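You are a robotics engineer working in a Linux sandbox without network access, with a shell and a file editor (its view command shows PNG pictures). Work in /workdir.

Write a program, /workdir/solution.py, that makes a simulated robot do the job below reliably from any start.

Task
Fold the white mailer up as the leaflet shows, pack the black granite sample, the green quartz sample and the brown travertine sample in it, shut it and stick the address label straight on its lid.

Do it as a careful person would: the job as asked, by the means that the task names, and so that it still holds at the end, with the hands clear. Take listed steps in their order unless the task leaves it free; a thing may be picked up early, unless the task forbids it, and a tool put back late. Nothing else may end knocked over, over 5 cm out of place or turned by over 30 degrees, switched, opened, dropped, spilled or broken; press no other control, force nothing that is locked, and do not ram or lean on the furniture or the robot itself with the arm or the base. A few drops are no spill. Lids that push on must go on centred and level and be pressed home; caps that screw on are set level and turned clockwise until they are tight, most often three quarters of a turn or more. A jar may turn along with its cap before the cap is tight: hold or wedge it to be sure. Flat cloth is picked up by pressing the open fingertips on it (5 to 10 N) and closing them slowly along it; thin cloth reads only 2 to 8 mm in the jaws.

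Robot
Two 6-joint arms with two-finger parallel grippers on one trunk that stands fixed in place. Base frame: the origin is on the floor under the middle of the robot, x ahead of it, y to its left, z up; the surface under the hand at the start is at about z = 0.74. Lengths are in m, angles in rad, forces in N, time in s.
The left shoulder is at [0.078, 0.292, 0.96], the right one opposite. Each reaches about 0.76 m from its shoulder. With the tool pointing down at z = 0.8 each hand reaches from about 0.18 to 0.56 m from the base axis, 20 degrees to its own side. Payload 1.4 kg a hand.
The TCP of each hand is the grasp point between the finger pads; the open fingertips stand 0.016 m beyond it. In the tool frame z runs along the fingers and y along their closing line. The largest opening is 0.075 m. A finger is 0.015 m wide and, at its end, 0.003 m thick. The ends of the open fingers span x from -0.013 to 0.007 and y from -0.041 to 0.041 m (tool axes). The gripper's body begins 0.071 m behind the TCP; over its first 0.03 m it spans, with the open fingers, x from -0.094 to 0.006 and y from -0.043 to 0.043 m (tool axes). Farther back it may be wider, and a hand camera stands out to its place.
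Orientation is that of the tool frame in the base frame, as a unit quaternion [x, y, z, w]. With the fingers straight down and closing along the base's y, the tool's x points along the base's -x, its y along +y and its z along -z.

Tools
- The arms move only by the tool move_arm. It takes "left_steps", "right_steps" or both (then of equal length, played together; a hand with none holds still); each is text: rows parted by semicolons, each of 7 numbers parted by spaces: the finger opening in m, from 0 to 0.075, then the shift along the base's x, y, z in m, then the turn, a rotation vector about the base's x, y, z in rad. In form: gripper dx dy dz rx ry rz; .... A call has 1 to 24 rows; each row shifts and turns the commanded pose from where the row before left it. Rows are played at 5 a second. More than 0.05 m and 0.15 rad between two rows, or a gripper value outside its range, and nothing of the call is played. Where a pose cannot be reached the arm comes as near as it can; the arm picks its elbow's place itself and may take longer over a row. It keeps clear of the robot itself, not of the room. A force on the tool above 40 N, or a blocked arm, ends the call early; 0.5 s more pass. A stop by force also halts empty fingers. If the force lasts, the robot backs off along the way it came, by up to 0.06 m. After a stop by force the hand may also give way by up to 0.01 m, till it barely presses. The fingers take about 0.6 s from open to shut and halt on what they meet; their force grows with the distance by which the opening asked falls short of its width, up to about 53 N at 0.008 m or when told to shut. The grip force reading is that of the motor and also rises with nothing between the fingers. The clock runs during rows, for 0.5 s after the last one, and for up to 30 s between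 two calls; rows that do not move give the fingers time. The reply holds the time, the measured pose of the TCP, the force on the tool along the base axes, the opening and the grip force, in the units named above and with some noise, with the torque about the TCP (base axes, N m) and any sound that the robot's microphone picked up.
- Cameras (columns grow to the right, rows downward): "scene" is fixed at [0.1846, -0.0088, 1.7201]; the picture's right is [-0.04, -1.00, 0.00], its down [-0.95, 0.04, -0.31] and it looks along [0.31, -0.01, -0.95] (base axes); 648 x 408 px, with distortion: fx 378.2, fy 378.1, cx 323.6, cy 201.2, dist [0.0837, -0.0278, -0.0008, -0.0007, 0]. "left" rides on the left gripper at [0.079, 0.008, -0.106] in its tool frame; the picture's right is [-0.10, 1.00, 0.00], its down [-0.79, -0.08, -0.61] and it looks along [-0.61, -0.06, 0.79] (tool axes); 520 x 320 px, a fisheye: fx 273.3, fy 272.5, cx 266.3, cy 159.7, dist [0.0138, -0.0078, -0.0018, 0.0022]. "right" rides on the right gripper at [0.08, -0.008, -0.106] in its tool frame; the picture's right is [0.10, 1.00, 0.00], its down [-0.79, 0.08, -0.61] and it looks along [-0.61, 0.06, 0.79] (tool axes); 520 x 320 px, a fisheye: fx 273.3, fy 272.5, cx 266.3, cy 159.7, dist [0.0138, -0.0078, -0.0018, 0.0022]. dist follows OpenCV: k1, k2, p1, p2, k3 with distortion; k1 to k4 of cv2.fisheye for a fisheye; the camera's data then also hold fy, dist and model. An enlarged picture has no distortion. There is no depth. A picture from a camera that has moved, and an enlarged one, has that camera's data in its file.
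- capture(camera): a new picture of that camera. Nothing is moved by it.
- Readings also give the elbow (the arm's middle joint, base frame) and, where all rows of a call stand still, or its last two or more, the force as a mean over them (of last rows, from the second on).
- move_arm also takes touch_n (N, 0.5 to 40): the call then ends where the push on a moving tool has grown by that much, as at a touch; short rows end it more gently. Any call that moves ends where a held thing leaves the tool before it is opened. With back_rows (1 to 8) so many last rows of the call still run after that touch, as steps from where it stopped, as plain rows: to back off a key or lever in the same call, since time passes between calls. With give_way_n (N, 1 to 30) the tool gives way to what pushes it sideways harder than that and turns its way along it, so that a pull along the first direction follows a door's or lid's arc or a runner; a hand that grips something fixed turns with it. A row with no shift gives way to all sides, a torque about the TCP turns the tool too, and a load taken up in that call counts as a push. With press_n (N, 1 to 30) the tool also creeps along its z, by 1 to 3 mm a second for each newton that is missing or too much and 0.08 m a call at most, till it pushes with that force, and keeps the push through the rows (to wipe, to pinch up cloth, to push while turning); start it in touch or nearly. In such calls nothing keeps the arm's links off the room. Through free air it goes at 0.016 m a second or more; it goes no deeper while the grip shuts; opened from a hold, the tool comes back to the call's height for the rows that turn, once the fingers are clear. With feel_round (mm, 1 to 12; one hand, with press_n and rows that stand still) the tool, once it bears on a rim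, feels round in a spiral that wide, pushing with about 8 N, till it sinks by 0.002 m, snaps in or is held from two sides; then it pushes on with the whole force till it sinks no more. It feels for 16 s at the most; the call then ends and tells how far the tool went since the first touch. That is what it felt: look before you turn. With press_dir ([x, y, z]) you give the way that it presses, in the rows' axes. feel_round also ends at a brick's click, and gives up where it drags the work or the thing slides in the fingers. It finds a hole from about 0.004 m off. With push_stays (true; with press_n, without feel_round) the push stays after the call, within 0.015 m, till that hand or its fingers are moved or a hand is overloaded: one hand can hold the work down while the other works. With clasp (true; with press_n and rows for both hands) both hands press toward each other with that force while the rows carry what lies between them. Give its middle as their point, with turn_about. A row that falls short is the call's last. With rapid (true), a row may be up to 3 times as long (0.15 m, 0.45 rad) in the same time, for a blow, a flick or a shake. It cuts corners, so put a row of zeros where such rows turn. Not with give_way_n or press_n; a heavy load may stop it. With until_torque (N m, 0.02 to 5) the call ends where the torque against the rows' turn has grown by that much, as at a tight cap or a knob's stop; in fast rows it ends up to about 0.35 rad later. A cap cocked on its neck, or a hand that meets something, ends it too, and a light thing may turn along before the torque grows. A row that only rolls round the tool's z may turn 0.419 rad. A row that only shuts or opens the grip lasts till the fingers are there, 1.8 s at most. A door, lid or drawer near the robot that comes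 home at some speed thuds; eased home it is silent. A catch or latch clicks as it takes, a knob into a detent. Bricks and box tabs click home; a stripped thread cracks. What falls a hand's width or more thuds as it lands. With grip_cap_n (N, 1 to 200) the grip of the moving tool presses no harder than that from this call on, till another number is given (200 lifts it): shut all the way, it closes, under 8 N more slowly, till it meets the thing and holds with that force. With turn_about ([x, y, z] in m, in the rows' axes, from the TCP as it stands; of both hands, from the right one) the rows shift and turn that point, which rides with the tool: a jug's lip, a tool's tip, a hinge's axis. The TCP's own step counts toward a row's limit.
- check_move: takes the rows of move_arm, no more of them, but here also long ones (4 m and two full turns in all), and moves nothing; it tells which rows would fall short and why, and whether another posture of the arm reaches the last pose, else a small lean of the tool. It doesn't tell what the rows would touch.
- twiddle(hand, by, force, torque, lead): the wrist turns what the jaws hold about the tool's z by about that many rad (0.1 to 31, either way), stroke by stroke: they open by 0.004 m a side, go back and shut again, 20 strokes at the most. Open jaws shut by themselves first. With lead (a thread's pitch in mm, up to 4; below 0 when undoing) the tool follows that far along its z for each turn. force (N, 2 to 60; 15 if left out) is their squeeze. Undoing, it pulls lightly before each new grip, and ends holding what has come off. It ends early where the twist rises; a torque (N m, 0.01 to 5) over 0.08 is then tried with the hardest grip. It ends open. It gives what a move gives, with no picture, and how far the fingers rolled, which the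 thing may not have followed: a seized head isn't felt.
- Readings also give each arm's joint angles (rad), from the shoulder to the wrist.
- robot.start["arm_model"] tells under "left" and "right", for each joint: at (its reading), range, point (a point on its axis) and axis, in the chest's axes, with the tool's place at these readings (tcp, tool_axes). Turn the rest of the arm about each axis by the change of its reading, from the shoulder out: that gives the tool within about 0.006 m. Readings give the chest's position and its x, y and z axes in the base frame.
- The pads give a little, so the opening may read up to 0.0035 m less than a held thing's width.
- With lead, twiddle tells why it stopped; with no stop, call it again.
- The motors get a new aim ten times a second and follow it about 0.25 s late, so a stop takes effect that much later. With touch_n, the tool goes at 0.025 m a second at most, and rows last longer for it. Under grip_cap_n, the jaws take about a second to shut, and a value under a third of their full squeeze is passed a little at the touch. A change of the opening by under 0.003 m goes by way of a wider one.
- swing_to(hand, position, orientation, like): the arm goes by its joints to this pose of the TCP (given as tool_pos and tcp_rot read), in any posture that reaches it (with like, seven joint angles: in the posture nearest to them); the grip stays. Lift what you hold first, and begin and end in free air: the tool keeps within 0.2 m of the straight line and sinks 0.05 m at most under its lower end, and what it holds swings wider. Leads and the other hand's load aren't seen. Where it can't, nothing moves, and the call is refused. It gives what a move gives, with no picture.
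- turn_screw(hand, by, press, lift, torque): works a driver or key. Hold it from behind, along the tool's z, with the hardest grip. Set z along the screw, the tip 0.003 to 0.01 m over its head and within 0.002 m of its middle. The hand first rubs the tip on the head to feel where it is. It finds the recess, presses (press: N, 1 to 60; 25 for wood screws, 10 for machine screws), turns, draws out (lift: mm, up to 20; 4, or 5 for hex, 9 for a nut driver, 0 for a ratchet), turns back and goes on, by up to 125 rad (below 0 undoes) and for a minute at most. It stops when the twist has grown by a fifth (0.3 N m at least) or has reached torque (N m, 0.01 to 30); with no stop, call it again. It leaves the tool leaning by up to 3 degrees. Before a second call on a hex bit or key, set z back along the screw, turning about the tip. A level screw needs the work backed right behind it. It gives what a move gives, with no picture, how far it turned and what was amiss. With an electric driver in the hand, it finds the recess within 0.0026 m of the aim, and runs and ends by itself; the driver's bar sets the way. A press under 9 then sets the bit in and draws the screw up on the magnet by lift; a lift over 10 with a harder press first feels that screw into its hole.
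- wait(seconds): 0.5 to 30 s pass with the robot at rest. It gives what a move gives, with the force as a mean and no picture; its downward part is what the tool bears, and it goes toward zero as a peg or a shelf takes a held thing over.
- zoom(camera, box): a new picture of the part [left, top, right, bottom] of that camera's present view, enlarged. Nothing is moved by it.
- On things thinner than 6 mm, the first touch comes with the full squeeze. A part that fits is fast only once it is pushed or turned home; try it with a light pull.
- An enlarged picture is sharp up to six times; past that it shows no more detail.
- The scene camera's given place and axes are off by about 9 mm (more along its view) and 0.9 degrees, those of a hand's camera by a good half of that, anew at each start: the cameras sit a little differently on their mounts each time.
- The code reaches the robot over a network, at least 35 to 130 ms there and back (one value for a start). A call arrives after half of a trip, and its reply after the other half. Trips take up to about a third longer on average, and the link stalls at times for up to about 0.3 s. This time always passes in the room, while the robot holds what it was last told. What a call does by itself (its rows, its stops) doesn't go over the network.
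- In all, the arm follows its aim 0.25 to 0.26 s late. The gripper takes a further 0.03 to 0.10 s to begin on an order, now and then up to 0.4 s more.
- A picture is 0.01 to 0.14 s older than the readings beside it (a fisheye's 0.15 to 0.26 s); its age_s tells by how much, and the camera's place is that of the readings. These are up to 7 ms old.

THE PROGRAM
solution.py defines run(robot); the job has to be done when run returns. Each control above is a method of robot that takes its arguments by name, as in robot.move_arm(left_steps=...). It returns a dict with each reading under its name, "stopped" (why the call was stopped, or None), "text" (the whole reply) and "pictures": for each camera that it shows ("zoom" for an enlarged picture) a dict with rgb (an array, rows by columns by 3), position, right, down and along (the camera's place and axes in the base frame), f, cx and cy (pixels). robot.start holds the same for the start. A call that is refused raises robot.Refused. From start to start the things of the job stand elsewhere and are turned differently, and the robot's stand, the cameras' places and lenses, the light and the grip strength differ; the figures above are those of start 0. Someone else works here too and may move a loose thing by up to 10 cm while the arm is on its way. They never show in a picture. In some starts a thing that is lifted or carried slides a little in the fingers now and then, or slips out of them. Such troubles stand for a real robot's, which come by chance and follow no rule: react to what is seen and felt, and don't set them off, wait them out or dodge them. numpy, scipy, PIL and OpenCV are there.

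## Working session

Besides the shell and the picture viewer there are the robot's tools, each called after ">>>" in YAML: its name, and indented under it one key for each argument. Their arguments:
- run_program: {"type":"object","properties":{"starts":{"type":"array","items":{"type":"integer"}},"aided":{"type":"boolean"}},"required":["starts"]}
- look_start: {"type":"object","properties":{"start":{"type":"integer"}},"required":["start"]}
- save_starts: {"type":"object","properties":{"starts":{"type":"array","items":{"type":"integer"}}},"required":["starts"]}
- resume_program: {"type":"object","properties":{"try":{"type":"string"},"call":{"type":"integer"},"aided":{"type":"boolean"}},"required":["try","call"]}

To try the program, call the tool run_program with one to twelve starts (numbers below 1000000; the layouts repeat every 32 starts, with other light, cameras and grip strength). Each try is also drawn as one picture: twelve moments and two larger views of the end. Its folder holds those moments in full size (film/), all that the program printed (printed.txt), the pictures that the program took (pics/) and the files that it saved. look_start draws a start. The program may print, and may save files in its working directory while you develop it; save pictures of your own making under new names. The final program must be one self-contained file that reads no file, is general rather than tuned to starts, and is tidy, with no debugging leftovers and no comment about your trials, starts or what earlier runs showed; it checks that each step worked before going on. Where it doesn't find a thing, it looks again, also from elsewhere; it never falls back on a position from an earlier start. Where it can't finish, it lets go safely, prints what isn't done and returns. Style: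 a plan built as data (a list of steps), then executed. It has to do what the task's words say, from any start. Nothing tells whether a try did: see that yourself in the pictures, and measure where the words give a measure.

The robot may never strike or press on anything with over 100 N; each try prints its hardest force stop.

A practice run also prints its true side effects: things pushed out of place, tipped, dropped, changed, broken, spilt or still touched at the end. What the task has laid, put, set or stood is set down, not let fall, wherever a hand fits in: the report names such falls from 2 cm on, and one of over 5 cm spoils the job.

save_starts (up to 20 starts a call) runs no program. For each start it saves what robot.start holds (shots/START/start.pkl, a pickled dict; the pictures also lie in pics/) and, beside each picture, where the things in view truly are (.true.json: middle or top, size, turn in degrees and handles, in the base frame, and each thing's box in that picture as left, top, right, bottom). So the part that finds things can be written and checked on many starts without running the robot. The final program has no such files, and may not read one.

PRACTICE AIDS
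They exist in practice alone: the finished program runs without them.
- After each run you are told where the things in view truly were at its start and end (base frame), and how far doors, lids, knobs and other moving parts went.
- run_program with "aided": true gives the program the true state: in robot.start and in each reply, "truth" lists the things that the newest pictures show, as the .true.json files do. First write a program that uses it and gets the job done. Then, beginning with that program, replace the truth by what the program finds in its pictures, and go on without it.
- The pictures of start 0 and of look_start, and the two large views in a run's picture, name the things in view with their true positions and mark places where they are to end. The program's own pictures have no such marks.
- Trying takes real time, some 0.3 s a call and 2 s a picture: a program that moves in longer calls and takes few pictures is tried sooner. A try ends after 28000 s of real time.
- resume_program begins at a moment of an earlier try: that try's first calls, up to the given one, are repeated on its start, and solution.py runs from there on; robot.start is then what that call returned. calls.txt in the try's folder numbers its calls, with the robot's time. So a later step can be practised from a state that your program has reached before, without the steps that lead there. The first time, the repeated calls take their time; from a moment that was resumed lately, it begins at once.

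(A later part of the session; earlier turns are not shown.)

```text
truly, at the end (base frame, m): white mailer middle [0.366, -0.07, 0.741], turned -107.0 degrees; black granite sample middle [0.393, 0.277, 0.748], turned -57.0 degrees; white mailer inside top [0.37, -0.071, 0.743], turned -107.0 degrees; green quartz sample middle [0.542, 0.203, 0.748], turned -90.0 degrees; brown travertine sample middle [0.321, 0.186, 0.748], turned -4.0 degrees; address label middle [0.628, -0.259, 0.8], turned -76.0 degrees; white mailer right inner wall middle [0.307, -0.263, 0.741], turned to 0.0 degrees (shut 90.0, open 0.0); white mailer right wall top middle [0.319, -0.225, 0.741], turned to 0.0 degrees (shut 90.0, open 0.0); white mailer right outer wall middle [0.33, -0.186, 0.741], turned to -0.0 degrees (shut 90.0, open 0.0); white mailer right back ear middle [0.422, -0.196, 0.741], turned to 0.0 degrees (shut 90.0, open 0.0); white mailer right front ear middle [0.249, -0.143, 0.741], turned to -0.0 degrees (shut 90.0, open 0.0); white mailer right lid wing middle [0.509, -0.218, 0.741], turned to 0.0 degrees (shut 90.0, open 0.0); white mailer left inner wall middle [0.425, 0.123, 0.741], turned to 0.0 degrees (shut 90.0, open 0.0); white mailer left wall top middle [0.413, 0.085, 0.741], turned to 0.0 degrees (shut 90.0, open 0.0); white mailer left front ear middle [0.31, 0.056, 0.741], turned to -0.0 degrees (shut 90.0, open 0.0); white mailer back wall middle [0.453, -0.097, 0.741], turned to -0.0 degrees (shut 90.0, open 0.0)
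truly, parts that move: white mailer right front ear turns from 90 (shut) to 0 (open) degrees: -0 at the start, -0 to -0 on the way, -0 at the end; white mailer right outer wall turns from 90 (shut) to 0 (open) degrees: -0 at the start, -0 to -0 on the way, -0 at the end; white mailer front wall turns from 90 (shut) to 0 (open) degrees: -0 at the start, -0 to -0 on the way, -0 at the end; white mailer right wall top turns from 90 (shut) to 0 (open) degrees: 0 at the start, 0 to 0 on the way, 0 at the end; white mailer right back ear turns from 90 (shut) to 0 (open) degrees: 0 at the start, 0 to 0 on the way, 0 at the end; white mailer back wall turns from 90 (shut) to 0 (open) degrees: -0 at the start, -0 to -0 on the way, -0 at the end; white mailer right inner wall turns from 90 (shut) to 0 (open) degrees: 0 at the start, 0 to 0 on the way, 0 at the end; white mailer left front ear turns from 90 (shut) to 0 (open) degrees: -0 at the start, -0 to -0 on the way, -0 at the end
Traceback (most recent call last):
  File "solution.py", line 2659, in run
    if i>2 and t==0 and i*10+j>first and action.__name__ not in ('find_stones','choose_places','clear_stones','slide_blank'): save(job,r,i*10+j); log('ck',i*10+j)
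                                                                                                                              ~~~~^^^^^^^^^^^^^^
  File "solution.py", line 2634, in save
    pickle.dump(dict(job=job,n=r.n,i=i,T=r.T,M=r.M),open('ck_%03d.pkl'%i,'wb')); open('keys.txt','a').write(json.dumps([i,r.n,key])+'\n')
    ~~~~~~~~~~~^^^^^^^^^^^^^^^^^^^^^^^^^^^^^^^^^^^^^^^^^^^^^^^^^^^^^^^^^^^^^^^^
_pickle.PicklingError: Can't pickle <class '<run_path>.Job'>: import of module '<run_path>' failed

During handling of the above exception, another exception occurred:

Traceback (most recent call last):
  File "solution.py", line 2667, in run
    if not isinstance(e,job.troubles): return
           ~~~~~~~~~~^^^^^^^^^^^^^^^^
TypeError: isinstance() arg 2 must be a type, a tuple of types, or a union

start 30: the program crashed; ended at 74 s after 53 calls; force stops 0; side effects: none; picture: runs/103_start30/film.png
truly, at the start (base frame, m): white mailer middle [0.399, 0.052, 0.741], turned -92.0 degrees; black granite sample middle [0.28, 0.251, 0.748], turned -154.0 degrees; white mailer inside top [0.403, 0.052, 0.743], turned -92.0 degrees; green quartz sample middle [0.508, 0.278, 0.748], turned 76.0 degrees; brown travertine sample middle [0.608, 0.272, 0.748], turned 36.0 degrees; address label middle [0.502, -0.248, 0.8], turned -104.0 degrees; white mailer left wall top middle [0.405, 0.214, 0.741], turned to 0.0 degrees (shut 90.0, open 0.0); white mailer left inner wall middle [0.407, 0.254, 0.741], turned to 0.0 degrees (shut 90.0, open 0.0); white mailer left outer wall middle [0.404, 0.173, 0.741], turned to -0.0 degrees (shut 90.0, open 0.0); white mailer left front ear middle [0.313, 0.16, 0.741], turned to -0.0 degrees (shut 90.0, open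 0.0); white mailer left back ear middle [0.493, 0.153, 0.741], turned to 0.0 degrees (shut 90.0, open 0.0); white mailer front wall middle [0.308, 0.056, 0.741], turned to -0.0 degrees (shut 90.0, open 0.0); white mailer back wall middle [0.491, 0.049, 0.741], turned to -0.0 degrees (shut 90.0, open 0.0); white mailer left lid wing middle [0.583, 0.145, 0.741], turned to 0.0 degrees (shut 90.0, open 0.0); white mailer right front ear middle [0.305, -0.048, 0.741], turned to -0.0 degrees (shut 90.0, open 0.0); white mailer lid middle [0.58, 0.045, 0.741], turned to -0.0 degrees (shut 90.0, open 0.0)
truly, at the end (base frame, m): white mailer middle [0.399, 0.052, 0.741], turned -92.0 degrees; black granite sample middle [0.28, 0.251, 0.748], turned -154.0 degrees; white mailer inside top [0.403, 0.052, 0.743], turned -92.0 degrees; green quartz sample middle [0.508, 0.278, 0.748], turned 76.0 degrees; brown travertine sample middle [0.608, 0.272, 0.748], turned 36.0 degrees; address label middle [0.502, -0.248, 0.8], turned -104.0 degrees; white mailer left inner wall middle [0.407, 0.254, 0.741], turned to 0.0 degrees (shut 90.0, open 0.0); white mailer left wall top middle [0.405, 0.214, 0.741], turned to 0.0 degrees (shut 90.0, open 0.0); white mailer left front ear middle [0.313, 0.16, 0.741], turned to -0.0 degrees (shut 90.0, open 0.0); white mailer left outer wall middle [0.404, 0.173, 0.741], turned to -0.0 degrees (shut 90.0, open 0.0); label feeder middle [0.537, -0.256, 0.77], turned -104.0 degrees; white mailer right inner wall middle [0.391, -0.15, 0.741], turned to 0.0 degrees (shut 90.0, open 0.0); white mailer right wall top middle [0.393, -0.109, 0.741], turned to 0.0 degrees (shut 90.0, open 0.0); white mailer left back ear middle [0.493, 0.153, 0.741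], turned to 0.0 degrees (shut 90.0, open 0.0); white mailer right outer wall middle [0.394, -0.069, 0.741], turned to -0.0 degrees (shut 90.0, open 0.0); white mailer front wall middle [0.308, 0.056, 0.741], turned to -0.0 degrees (shut 90.0, open 0.0)
truly, parts that move: white mailer left wall top turns from 90 (shut) to 0 (open) degrees: 0 at the start, 0 to 0 on the way, 0 at the end; white mailer left inner wall turns from 90 (shut) to 0 (open) degrees: 0 at the start, 0 to 0 on the way, 0 at the end; white mailer left outer wall turns from 90 (shut) to 0 (open) degrees: -0 at the start, -0 to -0 on the way, -0 at the end; white mailer left front ear turns from 90 (shut) to 0 (open) degrees: -0 at the start, -0 to -0 on the way, -0 at the end; white mailer left back ear turns from 90 (shut) to 0 (open) degrees: 0 at the start, 0 to 0 on the way, 0 at the end; white mailer front wall turns from 90 (shut) to 0 (open) degrees: -0 at the start, -0 to -0 on the way, -0 at the end; white mailer back wall turns from 90 (shut) to 0 (open) degrees: -0 at the start, -0 to -0 on the way, -0 at the end; white mailer left lid wing turns from 90 (shut) to 0 (open) degrees: 0 at the start, 0 to 0 on the way, 0 at the end
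Traceback (most recent call last):
  File "solution.py", line 2659, in run
    if i>2 and t==0 and i*10+j>first and action.__name__ not in ('find_stones','choose_places','clear_stones','slide_blank'): save(job,r,i*10+j); log('ck',i*10+j)
                                                                                                                              ~~~~^^^^^^^^^^^^^^
  File "solution.py", line 2634, in save
    pickle.dump(dict(job=job,n=r.n,i=i,T=r.T,M=r.M),open('ck_%03d.pkl'%i,'wb')); open('keys.txt','a').write(json.dumps([i,r.n,key])+'\n')
    ~~~~~~~~~~~^^^^^^^^^^^^^^^^^^^^^^^^^^^^^^^^^^^^^^^^^^^^^^^^^^^^^^^^^^^^^^^^
_pickle.PicklingError: Can't pickle <class '<run_path>.Job'>: import of module '<run_path>' failed

During handling of the above exception, another exception occurred:

Traceback (most recent call last):
  File "solution.py", line 2667, in run
    if not isinstance(e,job.troubles): return
           ~~~~~~~~~~^^^^^^^^^^^^^^^^
TypeError: isinstance() arg 2 must be a type, a tuple of types, or a union

start 31: the program crashed; ended at 75 s after 52 calls; force stops 0; side effects: none; picture: runs/103_start31/film.png
truly, at the start (base frame, m): white mailer middle [0.3, 0.015, 0.741], turned -109.0 degrees; black granite sample middle [0.253, 0.299, 0.748], turned -130.0 degrees; white mailer inside top [0.304, 0.014, 0.743], turned -109.0 degrees; green quartz sample middle [0.39, 0.302, 0.748], turned 169.0 degrees; brown travertine sample middle [0.522, 0.282, 0.748], turned -87.0 degrees; address label middle [0.428, -0.255, 0.8], turned -100.0 degrees; white mailer front wall middle [0.214, 0.045, 0.741], turned to -0.0 degrees (shut 90.0, open 0.0); white mailer right outer wall middle [0.261, -0.099, 0.741], turned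 to -0.0 degrees (shut 90.0, open 0.0); white mailer right front ear middle [0.181, -0.054, 0.741], turned to -0.0 degrees (shut 90.0, open 0.0); white mailer left inner wall middle [0.365, 0.207, 0.741], turned to 0.0 degrees (shut 90.0, open 0.0); white mailer back wall middle [0.387, -0.014, 0.741], turned to -0.0 degrees (shut 90.0, open 0.0); white mailer left wall top middle [0.352, 0.169, 0.741], turned to 0.0 degrees (shut 90.0, open 0.0); white mailer right wall top middle [0.248, -0.138, 0.741], turned to 0.0 degrees (shut 90.0, open 0.0); white mailer right back ear middle [0.352, -0.112, 0.741], turned to 0.0 degrees (shut 90.0, open 0.0); white mailer left outer wall middle [0.339, 0.13, 0.741], turned to -0.0 degrees (shut 90.0, open 0.0); white mailer left front ear middle [0.248, 0.143, 0.741], turned to -0.0 degrees (shut 90.0, open 0.0)
truly, at the end (base frame, m): white mailer middle [0.3, 0.015, 0.741], turned -109.0 degrees; black granite sample middle [0.253, 0.299, 0.748], turned -130.0 degrees; white mailer inside top [0.304, 0.014, 0.743], turned -109.0 degrees; green quartz sample middle [0.39, 0.302, 0.748], turned 169.0 degrees; brown travertine sample middle [0.522, 0.282, 0.748], turned -87.0 degrees; address label middle [0.428, -0.255, 0.8], turned -100.0 degrees; label feeder middle [0.463, -0.261, 0.77], turned -100.0 degrees; white mailer left inner wall middle [0.365, 0.207, 0.741], turned to 0.0 degrees (shut 90.0, open 0.0); white mailer right inner wall middle [0.235, -0.176, 0.741], turned to 0.0 degrees (shut 90.0, open 0.0); white mailer left wall top middle [0.352, 0.169, 0.741], turned to 0.0 degrees (shut 90.0, open 0.0); white mailer left front ear middle [0.248, 0.143, 0.741], turned to -0.0 degrees (shut 90.0, open 0.0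); white mailer right wall top middle [0.248, -0.138, 0.741], turned to 0.0 degrees (shut 90.0, open 0.0); white mailer left outer wall middle [0.339, 0.13, 0.741], turned to -0.0 degrees (shut 90.0, open 0.0); white mailer right back ear middle [0.352, -0.112, 0.741], turned to 0.0 degrees (shut 90.0, open 0.0); white mailer right outer wall middle [0.261, -0.099, 0.741], turned to -0.0 degrees (shut 90.0, open 0.0); white mailer right lid wing middle [0.439, -0.137, 0.741], turned to 0.0 degrees (shut 90.0, open 0.0)
truly, parts that move: white mailer front wall turns from 90 (shut) to 0 (open) degrees: -0 at the start, -0 to -0 on the way, -0 at the end; white mailer right outer wall turns from 90 (shut) to 0 (open) degrees: -0 at the start, -0 to -0 on the way, -0 at the end; white mailer right front ear turns from 90 (shut) to 0 (open) degrees: -0 at the start, -0 to -0 on the way, -0 at the end; white mailer left inner wall turns from 90 (shut) to 0 (open) degrees: 0 at the start, 0 to 0 on the way, 0 at the end; white mailer back wall turns from 90 (shut) to 0 (open) degrees: -0 at the start, -0 to -0 on the way, -0 at the end; white mailer left wall top turns from 90 (shut) to 0 (open) degrees: 0 at the start, 0 to 0 on the way, 0 at the end; white mailer right wall top turns from 90 (shut) to 0 (open) degrees: 0 at the start, 0 to 0 on the way, 0 at the end; white mailer right back ear turns from 90 (shut) to 0 (open) degrees: 0 at the start, 0 to 0 on the way, 0 at the end
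Traceback (most recent call last):
  File "solution.py", line 2659, in run
    if i>2 and t==0 and i*10+j>first and action.__name__ not in ('find_stones','choose_places','clear_stones','slide_blank'): save(job,r,i*10+j); log('ck',i*10+j)
                                                                                                                              ~~~~^^^^^^^^^^^^^^
  File "solution.py", line 2634, in save
    pickle.dump(dict(job=job,n=r.n,i=i,T=r.T,M=r.M),open('ck_%03d.pkl'%i,'wb')); open('keys.txt','a').write(json.dumps([i,r.n,key])+'\n')
    ~~~~~~~~~~~^^^^^^^^^^^^^^^^^^^^^^^^^^^^^^^^^^^^^^^^^^^^^^^^^^^^^^^^^^^^^^^^
_pickle.PicklingError: Can't pickle <class '<run_path>.Job'>: import of module '<run_path>' failed

During handling of the above exception, another exception occurred:

Traceback (most recent call last):
  File "solution.py", line 2667, in run
    if not isinstance(e,job.troubles): return
           ~~~~~~~~~~^^^^^^^^^^^^^^^^
TypeError: isinstance() arg 2 must be a type, a tuple of types, or a union

start 128: the program crashed; ended at 75 s after 52 calls; force stops 0; side effects: none; picture: runs/103_start128/film.png
truly, at the start (base frame, m): white mailer middle [0.411, -0.019, 0.741], turned -103.0 degrees; black granite sample middle [0.384, 0.251, 0.748], turned 6.0 degrees; white mailer inside top [0.415, -0.02, 0.743], turned -103.0 degrees; green quartz sample middle [0.552, 0.275, 0.748], turned 57.0 degrees; brown travertine sample middle [0.618, 0.159, 0.748], turned -125.0 degrees; address label middle [0.633, -0.259, 0.8], turned -121.0 degrees; white mailer right front ear middle [0.301, -0.101, 0.741], turned to -0.0 degrees (shut 90.0, open 0.0); white mailer front wall middle [0.322, 0.001, 0.741], turned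 to -0.0 degrees (shut 90.0, open 0.0); white mailer right outer wall middle [0.385, -0.137, 0.741], turned to -0.0 degrees (shut 90.0, open 0.0); white mailer right wall top middle [0.376, -0.177, 0.741], turned to 0.0 degrees (shut 90.0, open 0.0); white mailer right inner wall middle [0.368, -0.216, 0.741], turned to 0.0 degrees (shut 90.0, open 0.0); white mailer left front ear middle [0.346, 0.102, 0.741], turned to -0.0 degrees (shut 90.0, open 0.0); white mailer right back ear middle [0.477, -0.14, 0.741], turned to 0.0 degrees (shut 90.0, open 0.0); white mailer back wall middle [0.501, -0.039, 0.741], turned to -0.0 degrees (shut 90.0, open 0.0); white mailer left outer wall middle [0.438, 0.099, 0.741], turned to -0.0 degrees (shut 90.0, open 0.0); white mailer left wall top middle [0.447, 0.139, 0.741], turned to 0.0 degrees (shut 90.0, open 0.0)
truly, at the end (base frame, m): white mailer middle [0.411, -0.019, 0.741], turned -103.0 degrees; black granite sample middle [0.384, 0.251, 0.748], turned 6.0 degrees; white mailer inside top [0.415, -0.02, 0.743], turned -103.0 degrees; green quartz sample middle [0.552, 0.275, 0.748], turned 57.0 degrees; brown travertine sample middle [0.618, 0.159, 0.748], turned -125.0 degrees; address label middle [0.633, -0.259, 0.8], turned -121.0 degrees; white mailer right inner wall middle [0.368, -0.216, 0.741], turned to 0.0 degrees (shut 90.0, open 0.0); white mailer right wall top middle [0.376, -0.177, 0.741], turned to 0.0 degrees (shut 90.0, open 0.0); white mailer right outer wall middle [0.385, -0.137, 0.741], turned to -0.0 degrees (shut 90.0, open 0.0); white mailer left inner wall middle [0.455, 0.178, 0.741], turned to 0.0 degrees (shut 90.0, open 0.0); white mailer right front ear middle [0.301, -0.101, 0.741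], turned to -0.0 degrees (shut 90.0, open 0.0); white mailer left front ear middle [0.346, 0.102, 0.741], turned to -0.0 degrees (shut 90.0, open 0.0); white mailer left wall top middle [0.447, 0.139, 0.741], turned to 0.0 degrees (shut 90.0, open 0.0); white mailer right back ear middle [0.477, -0.14, 0.741], turned to 0.0 degrees (shut 90.0, open 0.0); white mailer left outer wall middle [0.438, 0.099, 0.741], turned to -0.0 degrees (shut 90.0, open 0.0); white mailer right lid wing middle [0.566, -0.156, 0.741], turned to 0.0 degrees (shut 90.0, open 0.0)
truly, parts that move: white mailer right front ear turns from 90 (shut) to 0 (open) degrees: -0 at the start, -0 to -0 on the way, -0 at the end; white mailer front wall turns from 90 (shut) to 0 (open) degrees: -0 at the start, -0 to -0 on the way, -0 at the end; white mailer right outer wall turns from 90 (shut) to 0 (open) degrees: -0 at the start, -0 to -0 on the way, -0 at the end; white mailer right wall top turns from 90 (shut) to 0 (open) degrees: 0 at the start, 0 to 0 on the way, 0 at the end; white mailer right inner wall turns from 90 (shut) to 0 (open) degrees: 0 at the start, 0 to 0 on the way, 0 at the end; white mailer left front ear turns from 90 (shut) to 0 (open) degrees: -0 at the start, -0 to -0 on the way, -0 at the end; white mailer right back ear turns from 90 (shut) to 0 (open) degrees: 0 at the start, 0 to 0 on the way, 0 at the end; white mailer back wall turns from 90 (shut) to 0 (open) degrees: -0 at the start, -0 to -0 on the way, -0 at the end
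Traceback (most recent call last):
  File "solution.py", line 2659, in run
    if i>2 and t==0 and i*10+j>first and action.__name__ not in ('find_stones','choose_places','clear_stones','slide_blank'): save(job,r,i*10+j); log('ck',i*10+j)
                                                                                                                              ~~~~^^^^^^^^^^^^^^
  File "solution.py", line 2634, in save
    pickle.dump(dict(job=job,n=r.n,i=i,T=r.T,M=r.M),open('ck_%03d.pkl'%i,'wb')); open('keys.txt','a').write(json.dumps([i,r.n,key])+'\n')
    ~~~~~~~~~~~^^^^^^^^^^^^^^^^^^^^^^^^^^^^^^^^^^^^^^^^^^^^^^^^^^^^^^^^^^^^^^^^
_pickle.PicklingError: Can't pickle <class '<run_path>.Job'>: import of module '<run_path>' failed

During handling of the above exception, another exception occurred:

Traceback (most recent call last):
  File "solution.py", line 2667, in run
    if not isinstance(e,job.troubles): return
           ~~~~~~~~~~^^^^^^^^^^^^^^^^
TypeError: isinstance() arg 2 must be a type, a tuple of types, or a union

start 129: the program crashed; ended at 77 s after 53 calls; force stops 0; side effects: none; picture: runs/103_start129/film.png
truly, at the start (base frame, m): white mailer middle [0.44, -0.08, 0.741], turned -91.0 degrees; black granite sample middle [0.38, 0.201, 0.748], turned -114.0 degrees; white mailer inside top [0.444, -0.08, 0.743], turned -91.0 degrees; green quartz sample middle [0.598, 0.092, 0.748], turned 153.0 degrees; brown travertine sample middle [0.731, 0.086, 0.748], turned -79.0 degrees; address label middle [0.581, -0.359, 0.8], turned -109.0 degrees; white mailer front wall middle [0.349, -0.078, 0.741], turned to -0.0 degrees (shut 90.0, open 0.0); white mailer right front ear middle [0.348, -0.182, 0.741], turned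 to -0.0 degrees (shut 90.0, open 0.0); white mailer left front ear middle [0.352, 0.026, 0.741], turned to -0.0 degrees (shut 90.0, open 0.0); white mailer left inner wall middle [0.444, 0.122, 0.741], turned to 0.0 degrees (shut 90.0, open 0.0); white mailer right outer wall middle [0.438, -0.201, 0.741], turned to -0.0 degrees (shut 90.0, open 0.0); white mailer left wall top middle [0.443, 0.082, 0.741], turned to 0.0 degrees (shut 90.0, open 0.0); white mailer left outer wall middle [0.442, 0.041, 0.741], turned to -0.0 degrees (shut 90.0, open 0.0); white mailer right wall top middle [0.437, -0.242, 0.741], turned to 0.0 degrees (shut 90.0, open 0.0); white mailer right inner wall middle [0.436, -0.282, 0.741], turned to 0.0 degrees (shut 90.0, open 0.0); white mailer back wall middle [0.532, -0.082, 0.741], turned to -0.0 degrees (shut 90.0, open 0.0)
truly, at the end (base frame, m): white mailer middle [0.44, -0.08, 0.741], turned -91.0 degrees; black granite sample middle [0.38, 0.201, 0.748], turned -114.0 degrees; white mailer inside top [0.444, -0.08, 0.743], turned -91.0 degrees; green quartz sample middle [0.598, 0.092, 0.748], turned 153.0 degrees; brown travertine sample middle [0.731, 0.086, 0.748], turned -79.0 degrees; address label middle [0.581, -0.359, 0.8], turned -109.0 degrees; white mailer right inner wall middle [0.436, -0.282, 0.741], turned to 0.0 degrees (shut 90.0, open 0.0); white mailer right wall top middle [0.437, -0.242, 0.741], turned to 0.0 degrees (shut 90.0, open 0.0); white mailer right front ear middle [0.348, -0.182, 0.741], turned to -0.0 degrees (shut 90.0, open 0.0); white mailer right outer wall middle [0.438, -0.201, 0.741], turned to -0.0 degrees (shut 90.0, open 0.0); label feeder middle [0.614, -0.371, 0.77], turned -109.0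 degrees; white mailer right back ear middle [0.528, -0.186, 0.741], turned to 0.0 degrees (shut 90.0, open 0.0); white mailer left inner wall middle [0.444, 0.122, 0.741], turned to 0.0 degrees (shut 90.0, open 0.0); white mailer front wall middle [0.349, -0.078, 0.741], turned to -0.0 degrees (shut 90.0, open 0.0); white mailer left wall top middle [0.443, 0.082, 0.741], turned to 0.0 degrees (shut 90.0, open 0.0)
truly, parts that move: white mailer front wall turns from 90 (shut) to 0 (open) degrees: -0 at the start, -0 to -0 on the way, -0 at the end; white mailer right front ear turns from 90 (shut) to 0 (open) degrees: -0 at the start, -0 to -0 on the way, -0 at the end; white mailer left front ear turns from 90 (shut) to 0 (open) degrees: -0 at the start, -0 to -0 on the way, -0 at the end; white mailer left inner wall turns from 90 (shut) to 0 (open) degrees: 0 at the start, 0 to 0 on the way, 0 at the end; white mailer right outer wall turns from 90 (shut) to 0 (open) degrees: -0 at the start, -0 to -0 on the way, -0 at the end; white mailer left wall top turns from 90 (shut) to 0 (open) degrees: 0 at the start, 0 to 0 on the way, 0 at the end; white mailer left outer wall turns from 90 (shut) to 0 (open) degrees: -0 at the start, -0 to -0 on the way, -0 at the end; white mailer right wall top turns from 90 (shut) to 0 (open) degrees: 0 at the start, 0 to 0 on the way, 0 at the end
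Traceback (most recent call last):
  File "solution.py", line 2659, in run
    if i>2 and t==0 and i*10+j>first and action.__name__ not in ('find_stones','choose_places','clear_stones','slide_blank'): save(job,r,i*10+j); log('ck',i*10+j)
                                                                                                                              ~~~~^^^^^^^^^^^^^^
  File "solution.py", line 2634, in save
    pickle.dump(dict(job=job,n=r.n,i=i,T=r.T,M=r.M),open('ck_%03d.pkl'%i,'wb')); open('keys.txt','a').write(json.dumps([i,r.n,key])+'\n')
    ~~~~~~~~~~~^^^^^^^^^^^^^^^^^^^^^^^^^^^^^^^^^^^^^^^^^^^^^^^^^^^^^^^^^^^^^^^^
_pickle.PicklingError: Can't pickle <class '<run_path>.Job'>: import of module '<run_path>' failed

During handling of the above exception, another exception occurred:

Traceback (most recent call last):
  File "solution.py", line 2667, in run
    if not isinstance(e,job.troubles): return
           ~~~~~~~~~~^^^^^^^^^^^^^^^^
TypeError: isinstance() arg 2 must be a type, a tuple of types, or a union

start 130: the program crashed; ended at 76 s after 53 calls; force stops 0; side effects: none; picture: runs/103_start130/film.png
truly, at the start (base frame, m): white mailer middle [0.311, 0.075, 0.741], turned -110.0 degrees; black granite sample middle [0.271, 0.343, 0.748], turned -167.0 degrees; white mailer inside top [0.315, 0.074, 0.743], turned -110.0 degrees; green quartz sample middle [0.495, 0.332, 0.748], turned -171.0 degrees; brown travertine sample middle [0.365, 0.357, 0.748], turned 14.0 degrees; address label middle [0.493, -0.184, 0.8], turned -110.0 degrees; white mailer right outer wall middle [0.27, -0.038, 0.741], turned to -0.0 degrees (shut 90.0, open 0.0); white mailer right wall top middle [0.256, -0.077, 0.741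], turned to 0.0 degrees (shut 90.0, open 0.0); white mailer right front ear middle [0.191, 0.009, 0.741], turned to -0.0 degrees (shut 90.0, open 0.0); white mailer right back ear middle [0.36, -0.053, 0.741], turned to 0.0 degrees (shut 90.0, open 0.0); white mailer front wall middle [0.226, 0.107, 0.741], turned to -0.0 degrees (shut 90.0, open 0.0); white mailer right inner wall middle [0.242, -0.114, 0.741], turned to 0.0 degrees (shut 90.0, open 0.0); white mailer back wall middle [0.397, 0.044, 0.741], turned to -0.0 degrees (shut 90.0, open 0.0); white mailer left front ear middle [0.263, 0.204, 0.741], turned to -0.0 degrees (shut 90.0, open 0.0); white mailer left wall top middle [0.367, 0.227, 0.741], turned to 0.0 degrees (shut 90.0, open 0.0); white mailer left inner wall middle [0.381, 0.265, 0.741], turned to 0.0 degrees (shut 90.0, open 0.0)
truly, at the end (base frame, m): white mailer middle [0.311, 0.075, 0.741], turned -110.0 degrees; black granite sample middle [0.271, 0.343, 0.748], turned -167.0 degrees; white mailer inside top [0.315, 0.074, 0.743], turned -110.0 degrees; green quartz sample middle [0.495, 0.332, 0.748], turned -171.0 degrees; brown travertine sample middle [0.365, 0.357, 0.748], turned 14.0 degrees; address label middle [0.493, -0.184, 0.8], turned -110.0 degrees; white mailer left inner wall middle [0.381, 0.265, 0.741], turned to 0.0 degrees (shut 90.0, open 0.0); white mailer left wall top middle [0.367, 0.227, 0.741], turned to 0.0 degrees (shut 90.0, open 0.0); white mailer left front ear middle [0.263, 0.204, 0.741], turned to -0.0 degrees (shut 90.0, open 0.0); white mailer left outer wall middle [0.353, 0.189, 0.741], turned to -0.0 degrees (shut 90.0, open 0.0); white mailer left back ear middle [0.432, 0.142, 0.741],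 turned to 0.0 degrees (shut 90.0, open 0.0); white mailer right inner wall middle [0.242, -0.114, 0.741], turned to 0.0 degrees (shut 90.0, open 0.0); white mailer front wall middle [0.226, 0.107, 0.741], turned to -0.0 degrees (shut 90.0, open 0.0); label feeder middle [0.526, -0.196, 0.77], turned -110.0 degrees; white mailer right wall top middle [0.256, -0.077, 0.741], turned to 0.0 degrees (shut 90.0, open 0.0); white mailer right back ear middle [0.36, -0.053, 0.741], turned to 0.0 degrees (shut 90.0, open 0.0)
truly, parts that move: white mailer right outer wall turns from 90 (shut) to 0 (open) degrees: -0 at the start, -0 to -0 on the way, -0 at the end; white mailer right wall top turns from 90 (shut) to 0 (open) degrees: 0 at the start, 0 to 0 on the way, 0 at the end; white mailer right front ear turns from 90 (shut) to 0 (open) degrees: -0 at the start, -0 to -0 on the way, -0 at the end; white mailer right back ear turns from 90 (shut) to 0 (open) degrees: 0 at the start, 0 to 0 on the way, 0 at the end; white mailer front wall turns from 90 (shut) to 0 (open) degrees: -0 at the start, -0 to -0 on the way, -0 at the end; white mailer right inner wall turns from 90 (shut) to 0 (open) degrees: 0 at the start, 0 to 0 on the way, 0 at the end; white mailer back wall turns from 90 (shut) to 0 (open) degrees: -0 at the start, -0 to -0 on the way, -0 at the end; white mailer left front ear turns from 90 (shut) to 0 (open) degrees: -0 at the start, -0 to -0 on the way, -0 at the end
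Traceback (most recent call last):
  File "solution.py", line 2659, in run
    if i>2 and t==0 and i*10+j>first and action.__name__ not in ('find_stones','choose_places','clear_stones','slide_blank'): save(job,r,i*10+j); log('ck',i*10+j)
                                                                                                                              ~~~~^^^^^^^^^^^^^^
  File "solution.py", line 2634, in save
    pickle.dump(dict(job=job,n=r.n,i=i,T=r.T,M=r.M),open('ck_%03d.pkl'%i,'wb')); open('keys.txt','a').write(json.dumps([i,r.n,key])+'\n')
    ~~~~~~~~~~~^^^^^^^^^^^^^^^^^^^^^^^^^^^^^^^^^^^^^^^^^^^^^^^^^^^^^^^^^^^^^^^^
_pickle.PicklingError: Can't pickle <class '<run_path>.Job'>: import of module '<run_path>' failed

During handling of the above exception, another exception occurred:

Traceback (most recent call last):
  File "solution.py", line 2667, in run
    if not isinstance(e,job.troubles): return
           ~~~~~~~~~~^^^^^^^^^^^^^^^^
TypeError: isinstance() arg 2 must be a type, a tuple of types, or a union

start 131: the program crashed; ended at 75 s after 54 calls; force stops 0; side effects: none; picture: runs/103_start131/film.png
truly, at the start (base frame, m): white mailer middle [0.435, -0.004, 0.741], turned -99.0 degrees; black granite sample middle [0.332, 0.168, 0.748], turned -64.0 degrees; white mailer inside top [0.439, -0.004, 0.743], turned -99.0 degrees; green quartz sample middle [0.453, 0.278, 0.748], turned -31.0 degrees; brown travertine sample middle [0.586, 0.218, 0.748], turned 39.0 degrees; address label middle [0.581, -0.343, 0.8], turned -77.0 degrees; white mailer right front ear middle [0.33, -0.092, 0.741], turned to -0.0 degrees (shut 90.0, open 0.0); white mailer front wall middle [0.345, 0.011, 0.741], turned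 to -0.0 degrees (shut 90.0, open 0.0); white mailer right outer wall middle [0.416, -0.123, 0.741], turned to -0.0 degrees (shut 90.0, open 0.0); white mailer right wall top middle [0.409, -0.163, 0.741], turned to 0.0 degrees (shut 90.0, open 0.0); white mailer right inner wall middle [0.403, -0.203, 0.741], turned to 0.0 degrees (shut 90.0, open 0.0); white mailer right back ear middle [0.507, -0.121, 0.741], turned to 0.0 degrees (shut 90.0, open 0.0); white mailer left front ear middle [0.362, 0.113, 0.741], turned to -0.0 degrees (shut 90.0, open 0.0); white mailer back wall middle [0.525, -0.018, 0.741], turned to -0.0 degrees (shut 90.0, open 0.0); white mailer left outer wall middle [0.454, 0.116, 0.741], turned to -0.0 degrees (shut 90.0, open 0.0); white mailer left back ear middle [0.54, 0.085, 0.741], turned to 0.0 degrees (shut 90.0, open 0.0)
truly, at the end (base frame, m): white mailer middle [0.435, -0.004, 0.741], turned -99.0 degrees; black granite sample middle [0.332, 0.168, 0.748], turned -64.0 degrees; white mailer inside top [0.439, -0.004, 0.743], turned -99.0 degrees; green quartz sample middle [0.453, 0.278, 0.748], turned -31.0 degrees; brown travertine sample middle [0.586, 0.218, 0.748], turned 39.0 degrees; address label middle [0.581, -0.343, 0.8], turned -77.0 degrees; white mailer right inner wall middle [0.403, -0.203, 0.741], turned to 0.0 degrees (shut 90.0, open 0.0); white mailer left inner wall middle [0.467, 0.196, 0.741], turned to 0.0 degrees (shut 90.0, open 0.0); white mailer right wall top middle [0.409, -0.163, 0.741], turned to 0.0 degrees (shut 90.0, open 0.0); white mailer left wall top middle [0.46, 0.156, 0.741], turned to 0.0 degrees (shut 90.0, open 0.0); white mailer left front ear middle [0.362, 0.113, 0.741], turned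 to -0.0 degrees (shut 90.0, open 0.0); label feeder middle [0.616, -0.335, 0.77], turned -77.0 degrees; white mailer right outer wall middle [0.416, -0.123, 0.741], turned to -0.0 degrees (shut 90.0, open 0.0); white mailer right front ear middle [0.33, -0.092, 0.741], turned to -0.0 degrees (shut 90.0, open 0.0); white mailer left outer wall middle [0.454, 0.116, 0.741], turned to -0.0 degrees (shut 90.0, open 0.0); white mailer right back ear middle [0.507, -0.121, 0.741], turned to 0.0 degrees (shut 90.0, open 0.0)
truly, parts that move: white mailer right front ear turns from 90 (shut) to 0 (open) degrees: -0 at the start, -0 to -0 on the way, -0 at the end; white mailer front wall turns from 90 (shut) to 0 (open) degrees: -0 at the start, -0 to -0 on the way, -0 at the end; white mailer right outer wall turns from 90 (shut) to 0 (open) degrees: -0 at the start, -0 to -0 on the way, -0 at the end; white mailer right wall top turns from 90 (shut) to 0 (open) degrees: 0 at the start, 0 to 0 on the way, 0 at the end; white mailer right inner wall turns from 90 (shut) to 0 (open) degrees: 0 at the start, 0 to 0 on the way, 0 at the end; white mailer right back ear turns from 90 (shut) to 0 (open) degrees: 0 at the start, 0 to 0 on the way, 0 at the end; white mailer left front ear turns from 90 (shut) to 0 (open) degrees: -0 at the start, -0 to -0 on the way, -0 at the end; white mailer back wall turns from 90 (shut) to 0 (open) degrees: -0 at the start, -0 to -0 on the way, -0 at the end
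Traceback (most recent call last):
  File "solution.py", line 2659, in run
    if i>2 and t==0 and i*10+j>first and action.__name__ not in ('find_stones','choose_places','clear_stones','slide_blank'): save(job,r,i*10+j); log('ck',i*10+j)
                                                                                                                              ~~~~^^^^^^^^^^^^^^
  File "solution.py", line 2634, in save
    pickle.dump(dict(job=job,n=r.n,i=i,T=r.T,M=r.M),open('ck_%03d.pkl'%i,'wb')); open('keys.txt','a').write(json.dumps([i,r.n,key])+'\n')
    ~~~~~~~~~~~^^^^^^^^^^^^^^^^^^^^^^^^^^^^^^^^^^^^^^^^^^^^^^^^^^^^^^^^^^^^^^^^
_pickle.PicklingError: Can't pickle <class '<run_path>.Job'>: import of module '<run_path>' failed

During handling of the above exception, another exception occurred:

Traceback (most recent call last):
  File "solution.py", line 2667, in run
    if not isinstance(e,job.troubles): return
           ~~~~~~~~~~^^^^^^^^^^^^^^^^
TypeError: isinstance() arg 2 must be a type, a tuple of types, or a union

start 132: the program crashed; ended at 74 s after 52 calls; force stops 0; side effects: none; picture: runs/103_start132/film.png
truly, at the start (base frame, m): white mailer middle [0.436, 0.118, 0.741], turned -158.0 degrees; black granite sample middle [0.342, 0.32, 0.748], turned 144.0 degrees; white mailer inside top [0.437, 0.115, 0.743], turned -158.0 degrees; green quartz sample middle [0.502, 0.363, 0.748], turned 91.0 degrees; brown travertine sample middle [0.637, 0.344, 0.748], turned -83.0 degrees; address label middle [0.455, -0.218, 0.8], turned -103.0 degrees; white mailer right inner wall middle [0.249, 0.042, 0.741], turned to 0.0 degrees (shut 90.0, open 0.0); white mailer right wall top middle [0.286, 0.057, 0.741], turned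 to 0.0 degrees (shut 90.0, open 0.0); white mailer right front ear middle [0.305, 0.162, 0.741], turned to -0.0 degrees (shut 90.0, open 0.0); white mailer right back ear middle [0.373, -0.005, 0.741], turned to 0.0 degrees (shut 90.0, open 0.0); white mailer front wall middle [0.401, 0.203, 0.741], turned to 0.0 degrees (shut 90.0, open 0.0); white mailer right outer wall middle [0.324, 0.072, 0.741], turned to -0.0 degrees (shut 90.0, open 0.0); white mailer right lid wing middle [0.412, -0.087, 0.741], turned to 0.0 degrees (shut 90.0, open 0.0); white mailer left front ear middle [0.498, 0.241, 0.741], turned to -0.0 degrees (shut 90.0, open 0.0); white mailer back wall middle [0.47, 0.033, 0.741], turned to -0.0 degrees (shut 90.0, open 0.0); white mailer lid middle [0.504, -0.05, 0.741], turned to -0.0 degrees (shut 90.0, open 0.0)
truly, at the end (base frame, m): white mailer middle [0.436, 0.118, 0.741], turned -158.0 degrees; black granite sample middle [0.342, 0.32, 0.748], turned 144.0 degrees; white mailer inside top [0.437, 0.115, 0.743], turned -158.0 degrees; green quartz sample middle [0.502, 0.363, 0.748], turned 91.0 degrees; brown travertine sample middle [0.637, 0.344, 0.748], turned -83.0 degrees; address label middle [0.455, -0.218, 0.8], turned -103.0 degrees; white mailer front wall middle [0.401, 0.203, 0.741], turned to 0.0 degrees (shut 90.0, open 0.0); white mailer right front ear middle [0.305, 0.162, 0.741], turned to -0.0 degrees (shut 90.0, open 0.0); label feeder middle [0.49, -0.226, 0.77], turned -103.0 degrees; white mailer left front ear middle [0.498, 0.241, 0.741], turned to -0.0 degrees (shut 90.0, open 0.0); white mailer right outer wall middle [0.324, 0.072, 0.741], turned to -0.0 degrees (shut 90.0, open 0.0); white mailer right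 lid wing middle [0.412, -0.087, 0.741], turned to 0.0 degrees (shut 90.0, open 0.0); white mailer left outer wall middle [0.547, 0.164, 0.741], turned to -0.0 degrees (shut 90.0, open 0.0); white mailer right wall top middle [0.286, 0.057, 0.741], turned to 0.0 degrees (shut 90.0, open 0.0); white mailer left wall top middle [0.585, 0.18, 0.741], turned to 0.0 degrees (shut 90.0, open 0.0); white mailer right inner wall middle [0.249, 0.042, 0.741], turned to 0.0 degrees (shut 90.0, open 0.0)
truly, parts that move: white mailer right inner wall turns from 90 (shut) to 0 (open) degrees: 0 at the start, 0 to 0 on the way, 0 at the end; white mailer right wall top turns from 90 (shut) to 0 (open) degrees: 0 at the start, 0 to 0 on the way, 0 at the end; white mailer right front ear turns from 90 (shut) to 0 (open) degrees: -0 at the start, -0 to -0 on the way, -0 at the end; white mailer right back ear turns from 90 (shut) to 0 (open) degrees: 0 at the start, 0 to 0 on the way, 0 at the end; white mailer front wall turns from 90 (shut) to 0 (open) degrees: 0 at the start, 0 to 0 on the way, 0 at the end; white mailer right outer wall turns from 90 (shut) to 0 (open) degrees: -0 at the start, -0 to -0 on the way, -0 at the end; white mailer right lid wing turns from 90 (shut) to 0 (open) degrees: 0 at the start, 0 to 0 on the way, 0 at the end; white mailer left front ear turns from 90 (shut) to 0 (open) degrees: -0 at the start, -0 to -0 on the way, -0 at the end
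Traceback (most recent call last):
  File "solution.py", line 2659, in run
    if i>2 and t==0 and i*10+j>first and action.__name__ not in ('find_stones','choose_places','clear_stones','slide_blank'): save(job,r,i*10+j); log('ck',i*10+j)
                                                                                                                              ~~~~^^^^^^^^^^^^^^
  File "solution.py", line 2634, in save
    pickle.dump(dict(job=job,n=r.n,i=i,T=r.T,M=r.M),open('ck_%03d.pkl'%i,'wb')); open('keys.txt','a').write(json.dumps([i,r.n,key])+'\n')
    ~~~~~~~~~~~^^^^^^^^^^^^^^^^^^^^^^^^^^^^^^^^^^^^^^^^^^^^^^^^^^^^^^^^^^^^^^^^
_pickle.PicklingError: Can't pickle <class '<run_path>.Job'>: import of module '<run_path>' failed

During handling of the above exception, another exception occurred:

Traceback (most recent call last):
  File "solution.py", line 2667, in run
    if not isinstance(e,job.troubles): return
           ~~~~~~~~~~^^^^^^^^^^^^^^^^
TypeError: isinstance() arg 2 must be a type, a tuple of types, or a union

start 133: the program crashed; ended at 72 s after 52 calls; force stops 0; side effects: none; picture: runs/103_start133/film.png
truly, at the start (base frame, m): white mailer middle [0.399, -0.021, 0.741], turned -115.0 degrees; black granite sample middle [0.329, 0.248, 0.748], turned -106.0 degrees; white mailer inside top [0.402, -0.023, 0.743], turned -115.0 degrees; green quartz sample middle [0.413, 0.254, 0.748], turned -96.0 degrees; brown travertine sample middle [0.574, 0.156, 0.748], turned 84.0 degrees; address label middle [0.53, -0.264, 0.8], turned -116.0 degrees; white mailer left front ear middle [0.362, 0.112, 0.741], turned to -0.0 degrees (shut 90.0, open 0.0); white mailer right outer wall middle [0.347, -0.13, 0.741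], turned to -0.0 degrees (shut 90.0, open 0.0); white mailer right wall top middle [0.33, -0.167, 0.741], turned to 0.0 degrees (shut 90.0, open 0.0); white mailer right front ear middle [0.273, -0.077, 0.741], turned to -0.0 degrees (shut 90.0, open 0.0); white mailer right inner wall middle [0.313, -0.204, 0.741], turned to 0.0 degrees (shut 90.0, open 0.0); white mailer left wall top middle [0.468, 0.126, 0.741], turned to 0.0 degrees (shut 90.0, open 0.0); white mailer left inner wall middle [0.485, 0.162, 0.741], turned to 0.0 degrees (shut 90.0, open 0.0); white mailer left outer wall middle [0.45, 0.089, 0.741], turned to -0.0 degrees (shut 90.0, open 0.0); white mailer right back ear middle [0.436, -0.153, 0.741], turned to 0.0 degrees (shut 90.0, open 0.0); white mailer front wall middle [0.316, 0.018, 0.741], turned to -0.0 degrees (shut 90.0, open 0.0)
truly, at the end (base frame, m): white mailer middle [0.399, -0.021, 0.741], turned -115.0 degrees; black granite sample middle [0.329, 0.248, 0.748], turned -106.0 degrees; white mailer inside top [0.402, -0.023, 0.743], turned -115.0 degrees; green quartz sample middle [0.413, 0.254, 0.748], turned -96.0 degrees; brown travertine sample middle [0.574, 0.156, 0.748], turned 84.0 degrees; address label middle [0.53, -0.264, 0.8], turned -116.0 degrees; white mailer right inner wall middle [0.313, -0.204, 0.741], turned to 0.0 degrees (shut 90.0, open 0.0); white mailer right wall top middle [0.33, -0.167, 0.741], turned to 0.0 degrees (shut 90.0, open 0.0); label feeder middle [0.562, -0.28, 0.77], turned -116.0 degrees; white mailer right outer wall middle [0.347, -0.13, 0.741], turned to -0.0 degrees (shut 90.0, open 0.0); white mailer right back ear middle [0.436, -0.153, 0.741], turned to 0.0 degrees (shut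 90.0, open 0.0); white mailer left front ear middle [0.362, 0.112, 0.741], turned to -0.0 degrees (shut 90.0, open 0.0); white mailer left inner wall middle [0.485, 0.162, 0.741], turned to 0.0 degrees (shut 90.0, open 0.0); white mailer right lid wing middle [0.52, -0.188, 0.741], turned to 0.0 degrees (shut 90.0, open 0.0); white mailer left wall top middle [0.468, 0.126, 0.741], turned to 0.0 degrees (shut 90.0, open 0.0); white mailer right front ear middle [0.273, -0.077, 0.741], turned to -0.0 degrees (shut 90.0, open 0.0)
truly, parts that move: white mailer left front ear turns from 90 (shut) to 0 (open) degrees: -0 at the start, -0 to -0 on the way, -0 at the end; white mailer right outer wall turns from 90 (shut) to 0 (open) degrees: -0 at the start, -0 to -0 on the way, -0 at the end; white mailer right wall top turns from 90 (shut) to 0 (open) degrees: 0 at the start, 0 to 0 on the way, 0 at the end; white mailer right front ear turns from 90 (shut) to 0 (open) degrees: -0 at the start, -0 to -0 on the way, -0 at the end; white mailer right inner wall turns from 90 (shut) to 0 (open) degrees: 0 at the start, 0 to 0 on the way, 0 at the end; white mailer left wall top turns from 90 (shut) to 0 (open) degrees: 0 at the start, 0 to 0 on the way, 0 at the end; white mailer left inner wall turns from 90 (shut) to 0 (open) degrees: 0 at the start, 0 to 0 on the way, 0 at the end; white mailer left outer wall turns from 90 (shut) to 0 (open) degrees: -0 at the start, -0 to -0 on the way, -0 at the end
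Traceback (most recent call last):
  File "solution.py", line 2659, in run
    if i>2 and t==0 and i*10+j>first and action.__name__ not in ('find_stones','choose_places','clear_stones','slide_blank'): save(job,r,i*10+j); log('ck',i*10+j)
                                                                                                                              ~~~~^^^^^^^^^^^^^^
  File "solution.py", line 2634, in save
    pickle.dump(dict(job=job,n=r.n,i=i,T=r.T,M=r.M),open('ck_%03d.pkl'%i,'wb')); open('keys.txt','a').write(json.dumps([i,r.n,key])+'\n')
    ~~~~~~~~~~~^^^^^^^^^^^^^^^^^^^^^^^^^^^^^^^^^^^^^^^^^^^^^^^^^^^^^^^^^^^^^^^^
_pickle.PicklingError: Can't pickle <class '<run_path>.Job'>: import of module '<run_path>' failed

During handling of the above exception, another exception occurred:

Traceback (most recent call last):
  File "solution.py", line 2667, in run
    if not isinstance(e,job.troubles): return
           ~~~~~~~~~~^^^^^^^^^^^^^^^^
TypeError: isinstance() arg 2 must be a type, a tuple of types, or a union

start 134: the program crashed; ended at 75 s after 53 calls; force stops 0; side effects: none; picture: runs/103_start134/film.png
truly, at the start (base frame, m): white mailer middle [0.32, 0.008, 0.741], turned -87.0 degrees; black granite sample middle [0.232, 0.29, 0.748], turned 50.0 degrees; white mailer inside top [0.324, 0.008, 0.743], turned -87.0 degrees; green quartz sample middle [0.506, 0.253, 0.748], turned -10.0 degrees; brown travertine sample middle [0.363, 0.306, 0.748], turned 4.0 degrees; address label middle [0.436, -0.209, 0.8], turned -68.0 degrees; white mailer right outer wall middle [0.327, -0.113, 0.741], turned to -0.0 degrees (shut 90.0, open 0.0); white mailer right wall top middle [0.329, -0.154, 0.741], turned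 to 0.0 degrees (shut 90.0, open 0.0); white mailer right back ear middle [0.416, -0.091, 0.741], turned to 0.0 degrees (shut 90.0, open 0.0); white mailer right front ear middle [0.236, -0.101, 0.741], turned to -0.0 degrees (shut 90.0, open 0.0); white mailer right inner wall middle [0.331, -0.194, 0.741], turned to 0.0 degrees (shut 90.0, open 0.0); white mailer back wall middle [0.412, 0.013, 0.741], turned to -0.0 degrees (shut 90.0, open 0.0); white mailer front wall middle [0.229, 0.003, 0.741], turned to -0.0 degrees (shut 90.0, open 0.0); label feeder middle [0.469, -0.196, 0.77], turned -68.0 degrees; white mailer left inner wall middle [0.309, 0.209, 0.741], turned to 0.0 degrees (shut 90.0, open 0.0); white mailer left wall top middle [0.312, 0.169, 0.741], turned to 0.0 degrees (shut 90.0, open 0.0)
truly, at the end (base frame, m): white mailer middle [0.32, 0.008, 0.741], turned -87.0 degrees; black granite sample middle [0.232, 0.29, 0.748], turned 50.0 degrees; white mailer inside top [0.324, 0.008, 0.743], turned -87.0 degrees; green quartz sample middle [0.506, 0.253, 0.748], turned -10.0 degrees; brown travertine sample middle [0.363, 0.306, 0.748], turned 4.0 degrees; address label middle [0.436, -0.209, 0.8], turned -68.0 degrees; white mailer left inner wall middle [0.309, 0.209, 0.741], turned to 0.0 degrees (shut 90.0, open 0.0); white mailer right inner wall middle [0.331, -0.194, 0.741], turned to 0.0 degrees (shut 90.0, open 0.0); white mailer left wall top middle [0.312, 0.169, 0.741], turned to 0.0 degrees (shut 90.0, open 0.0); white mailer right wall top middle [0.329, -0.154, 0.741], turned to 0.0 degrees (shut 90.0, open 0.0); label feeder middle [0.469, -0.196, 0.77], turned -68.0 degrees; white mailer left outer wall middle [0.314, 0.128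, 0.741], turned to -0.0 degrees (shut 90.0, open 0.0); white mailer right outer wall middle [0.327, -0.113, 0.741], turned to -0.0 degrees (shut 90.0, open 0.0); white mailer right front ear middle [0.236, -0.101, 0.741], turned to -0.0 degrees (shut 90.0, open 0.0); white mailer left front ear middle [0.225, 0.107, 0.741], turned to -0.0 degrees (shut 90.0, open 0.0); white mailer left back ear middle [0.405, 0.116, 0.741], turned to 0.0 degrees (shut 90.0, open 0.0)
truly, parts that move: white mailer right outer wall turns from 90 (shut) to 0 (open) degrees: -0 at the start, -0 to -0 on the way, -0 at the end; white mailer right wall top turns from 90 (shut) to 0 (open) degrees: 0 at the start, 0 to 0 on the way, 0 at the end; white mailer right back ear turns from 90 (shut) to 0 (open) degrees: 0 at the start, 0 to 0 on the way, 0 at the end; white mailer right front ear turns from 90 (shut) to 0 (open) degrees: -0 at the start, -0 to -0 on the way, -0 at the end; white mailer right inner wall turns from 90 (shut) to 0 (open) degrees: 0 at the start, 0 to 0 on the way, 0 at the end; white mailer back wall turns from 90 (shut) to 0 (open) degrees: -0 at the start, -0 to -0 on the way, -0 at the end; white mailer front wall turns from 90 (shut) to 0 (open) degrees: -0 at the start, -0 to -0 on the way, -0 at the end; white mailer left inner wall turns from 90 (shut) to 0 (open) degrees: 0 at the start, 0 to 0 on the way, 0 at the end
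Traceback (most recent call last):
  File "solution.py", line 2659, in run
    if i>2 and t==0 and i*10+j>first and action.__name__ not in ('find_stones','choose_places','clear_stones','slide_blank'): save(job,r,i*10+j); log('ck',i*10+j)
                                                                                                                              ~~~~^^^^^^^^^^^^^^
  File "solution.py", line 2634, in save
    pickle.dump(dict(job=job,n=r.n,i=i,T=r.T,M=r.M),open('ck_%03d.pkl'%i,'wb')); open('keys.txt','a').write(json.dumps([i,r.n,key])+'\n')
    ~~~~~~~~~~~^^^^^^^^^^^^^^^^^^^^^^^^^^^^^^^^^^^^^^^^^^^^^^^^^^^^^^^^^^^^^^^^
_pickle.PicklingError: Can't pickle <class '<run_path>.Job'>: import of module '<run_path>' failed

During handling of the above exception, another exception occurred:

Traceback (most recent call last):
  File "solution.py", line 2667, in run
    if not isinstance(e,job.troubles): return
           ~~~~~~~~~~^^^^^^^^^^^^^^^^
TypeError: isinstance() arg 2 must be a type, a tuple of types, or a union
```

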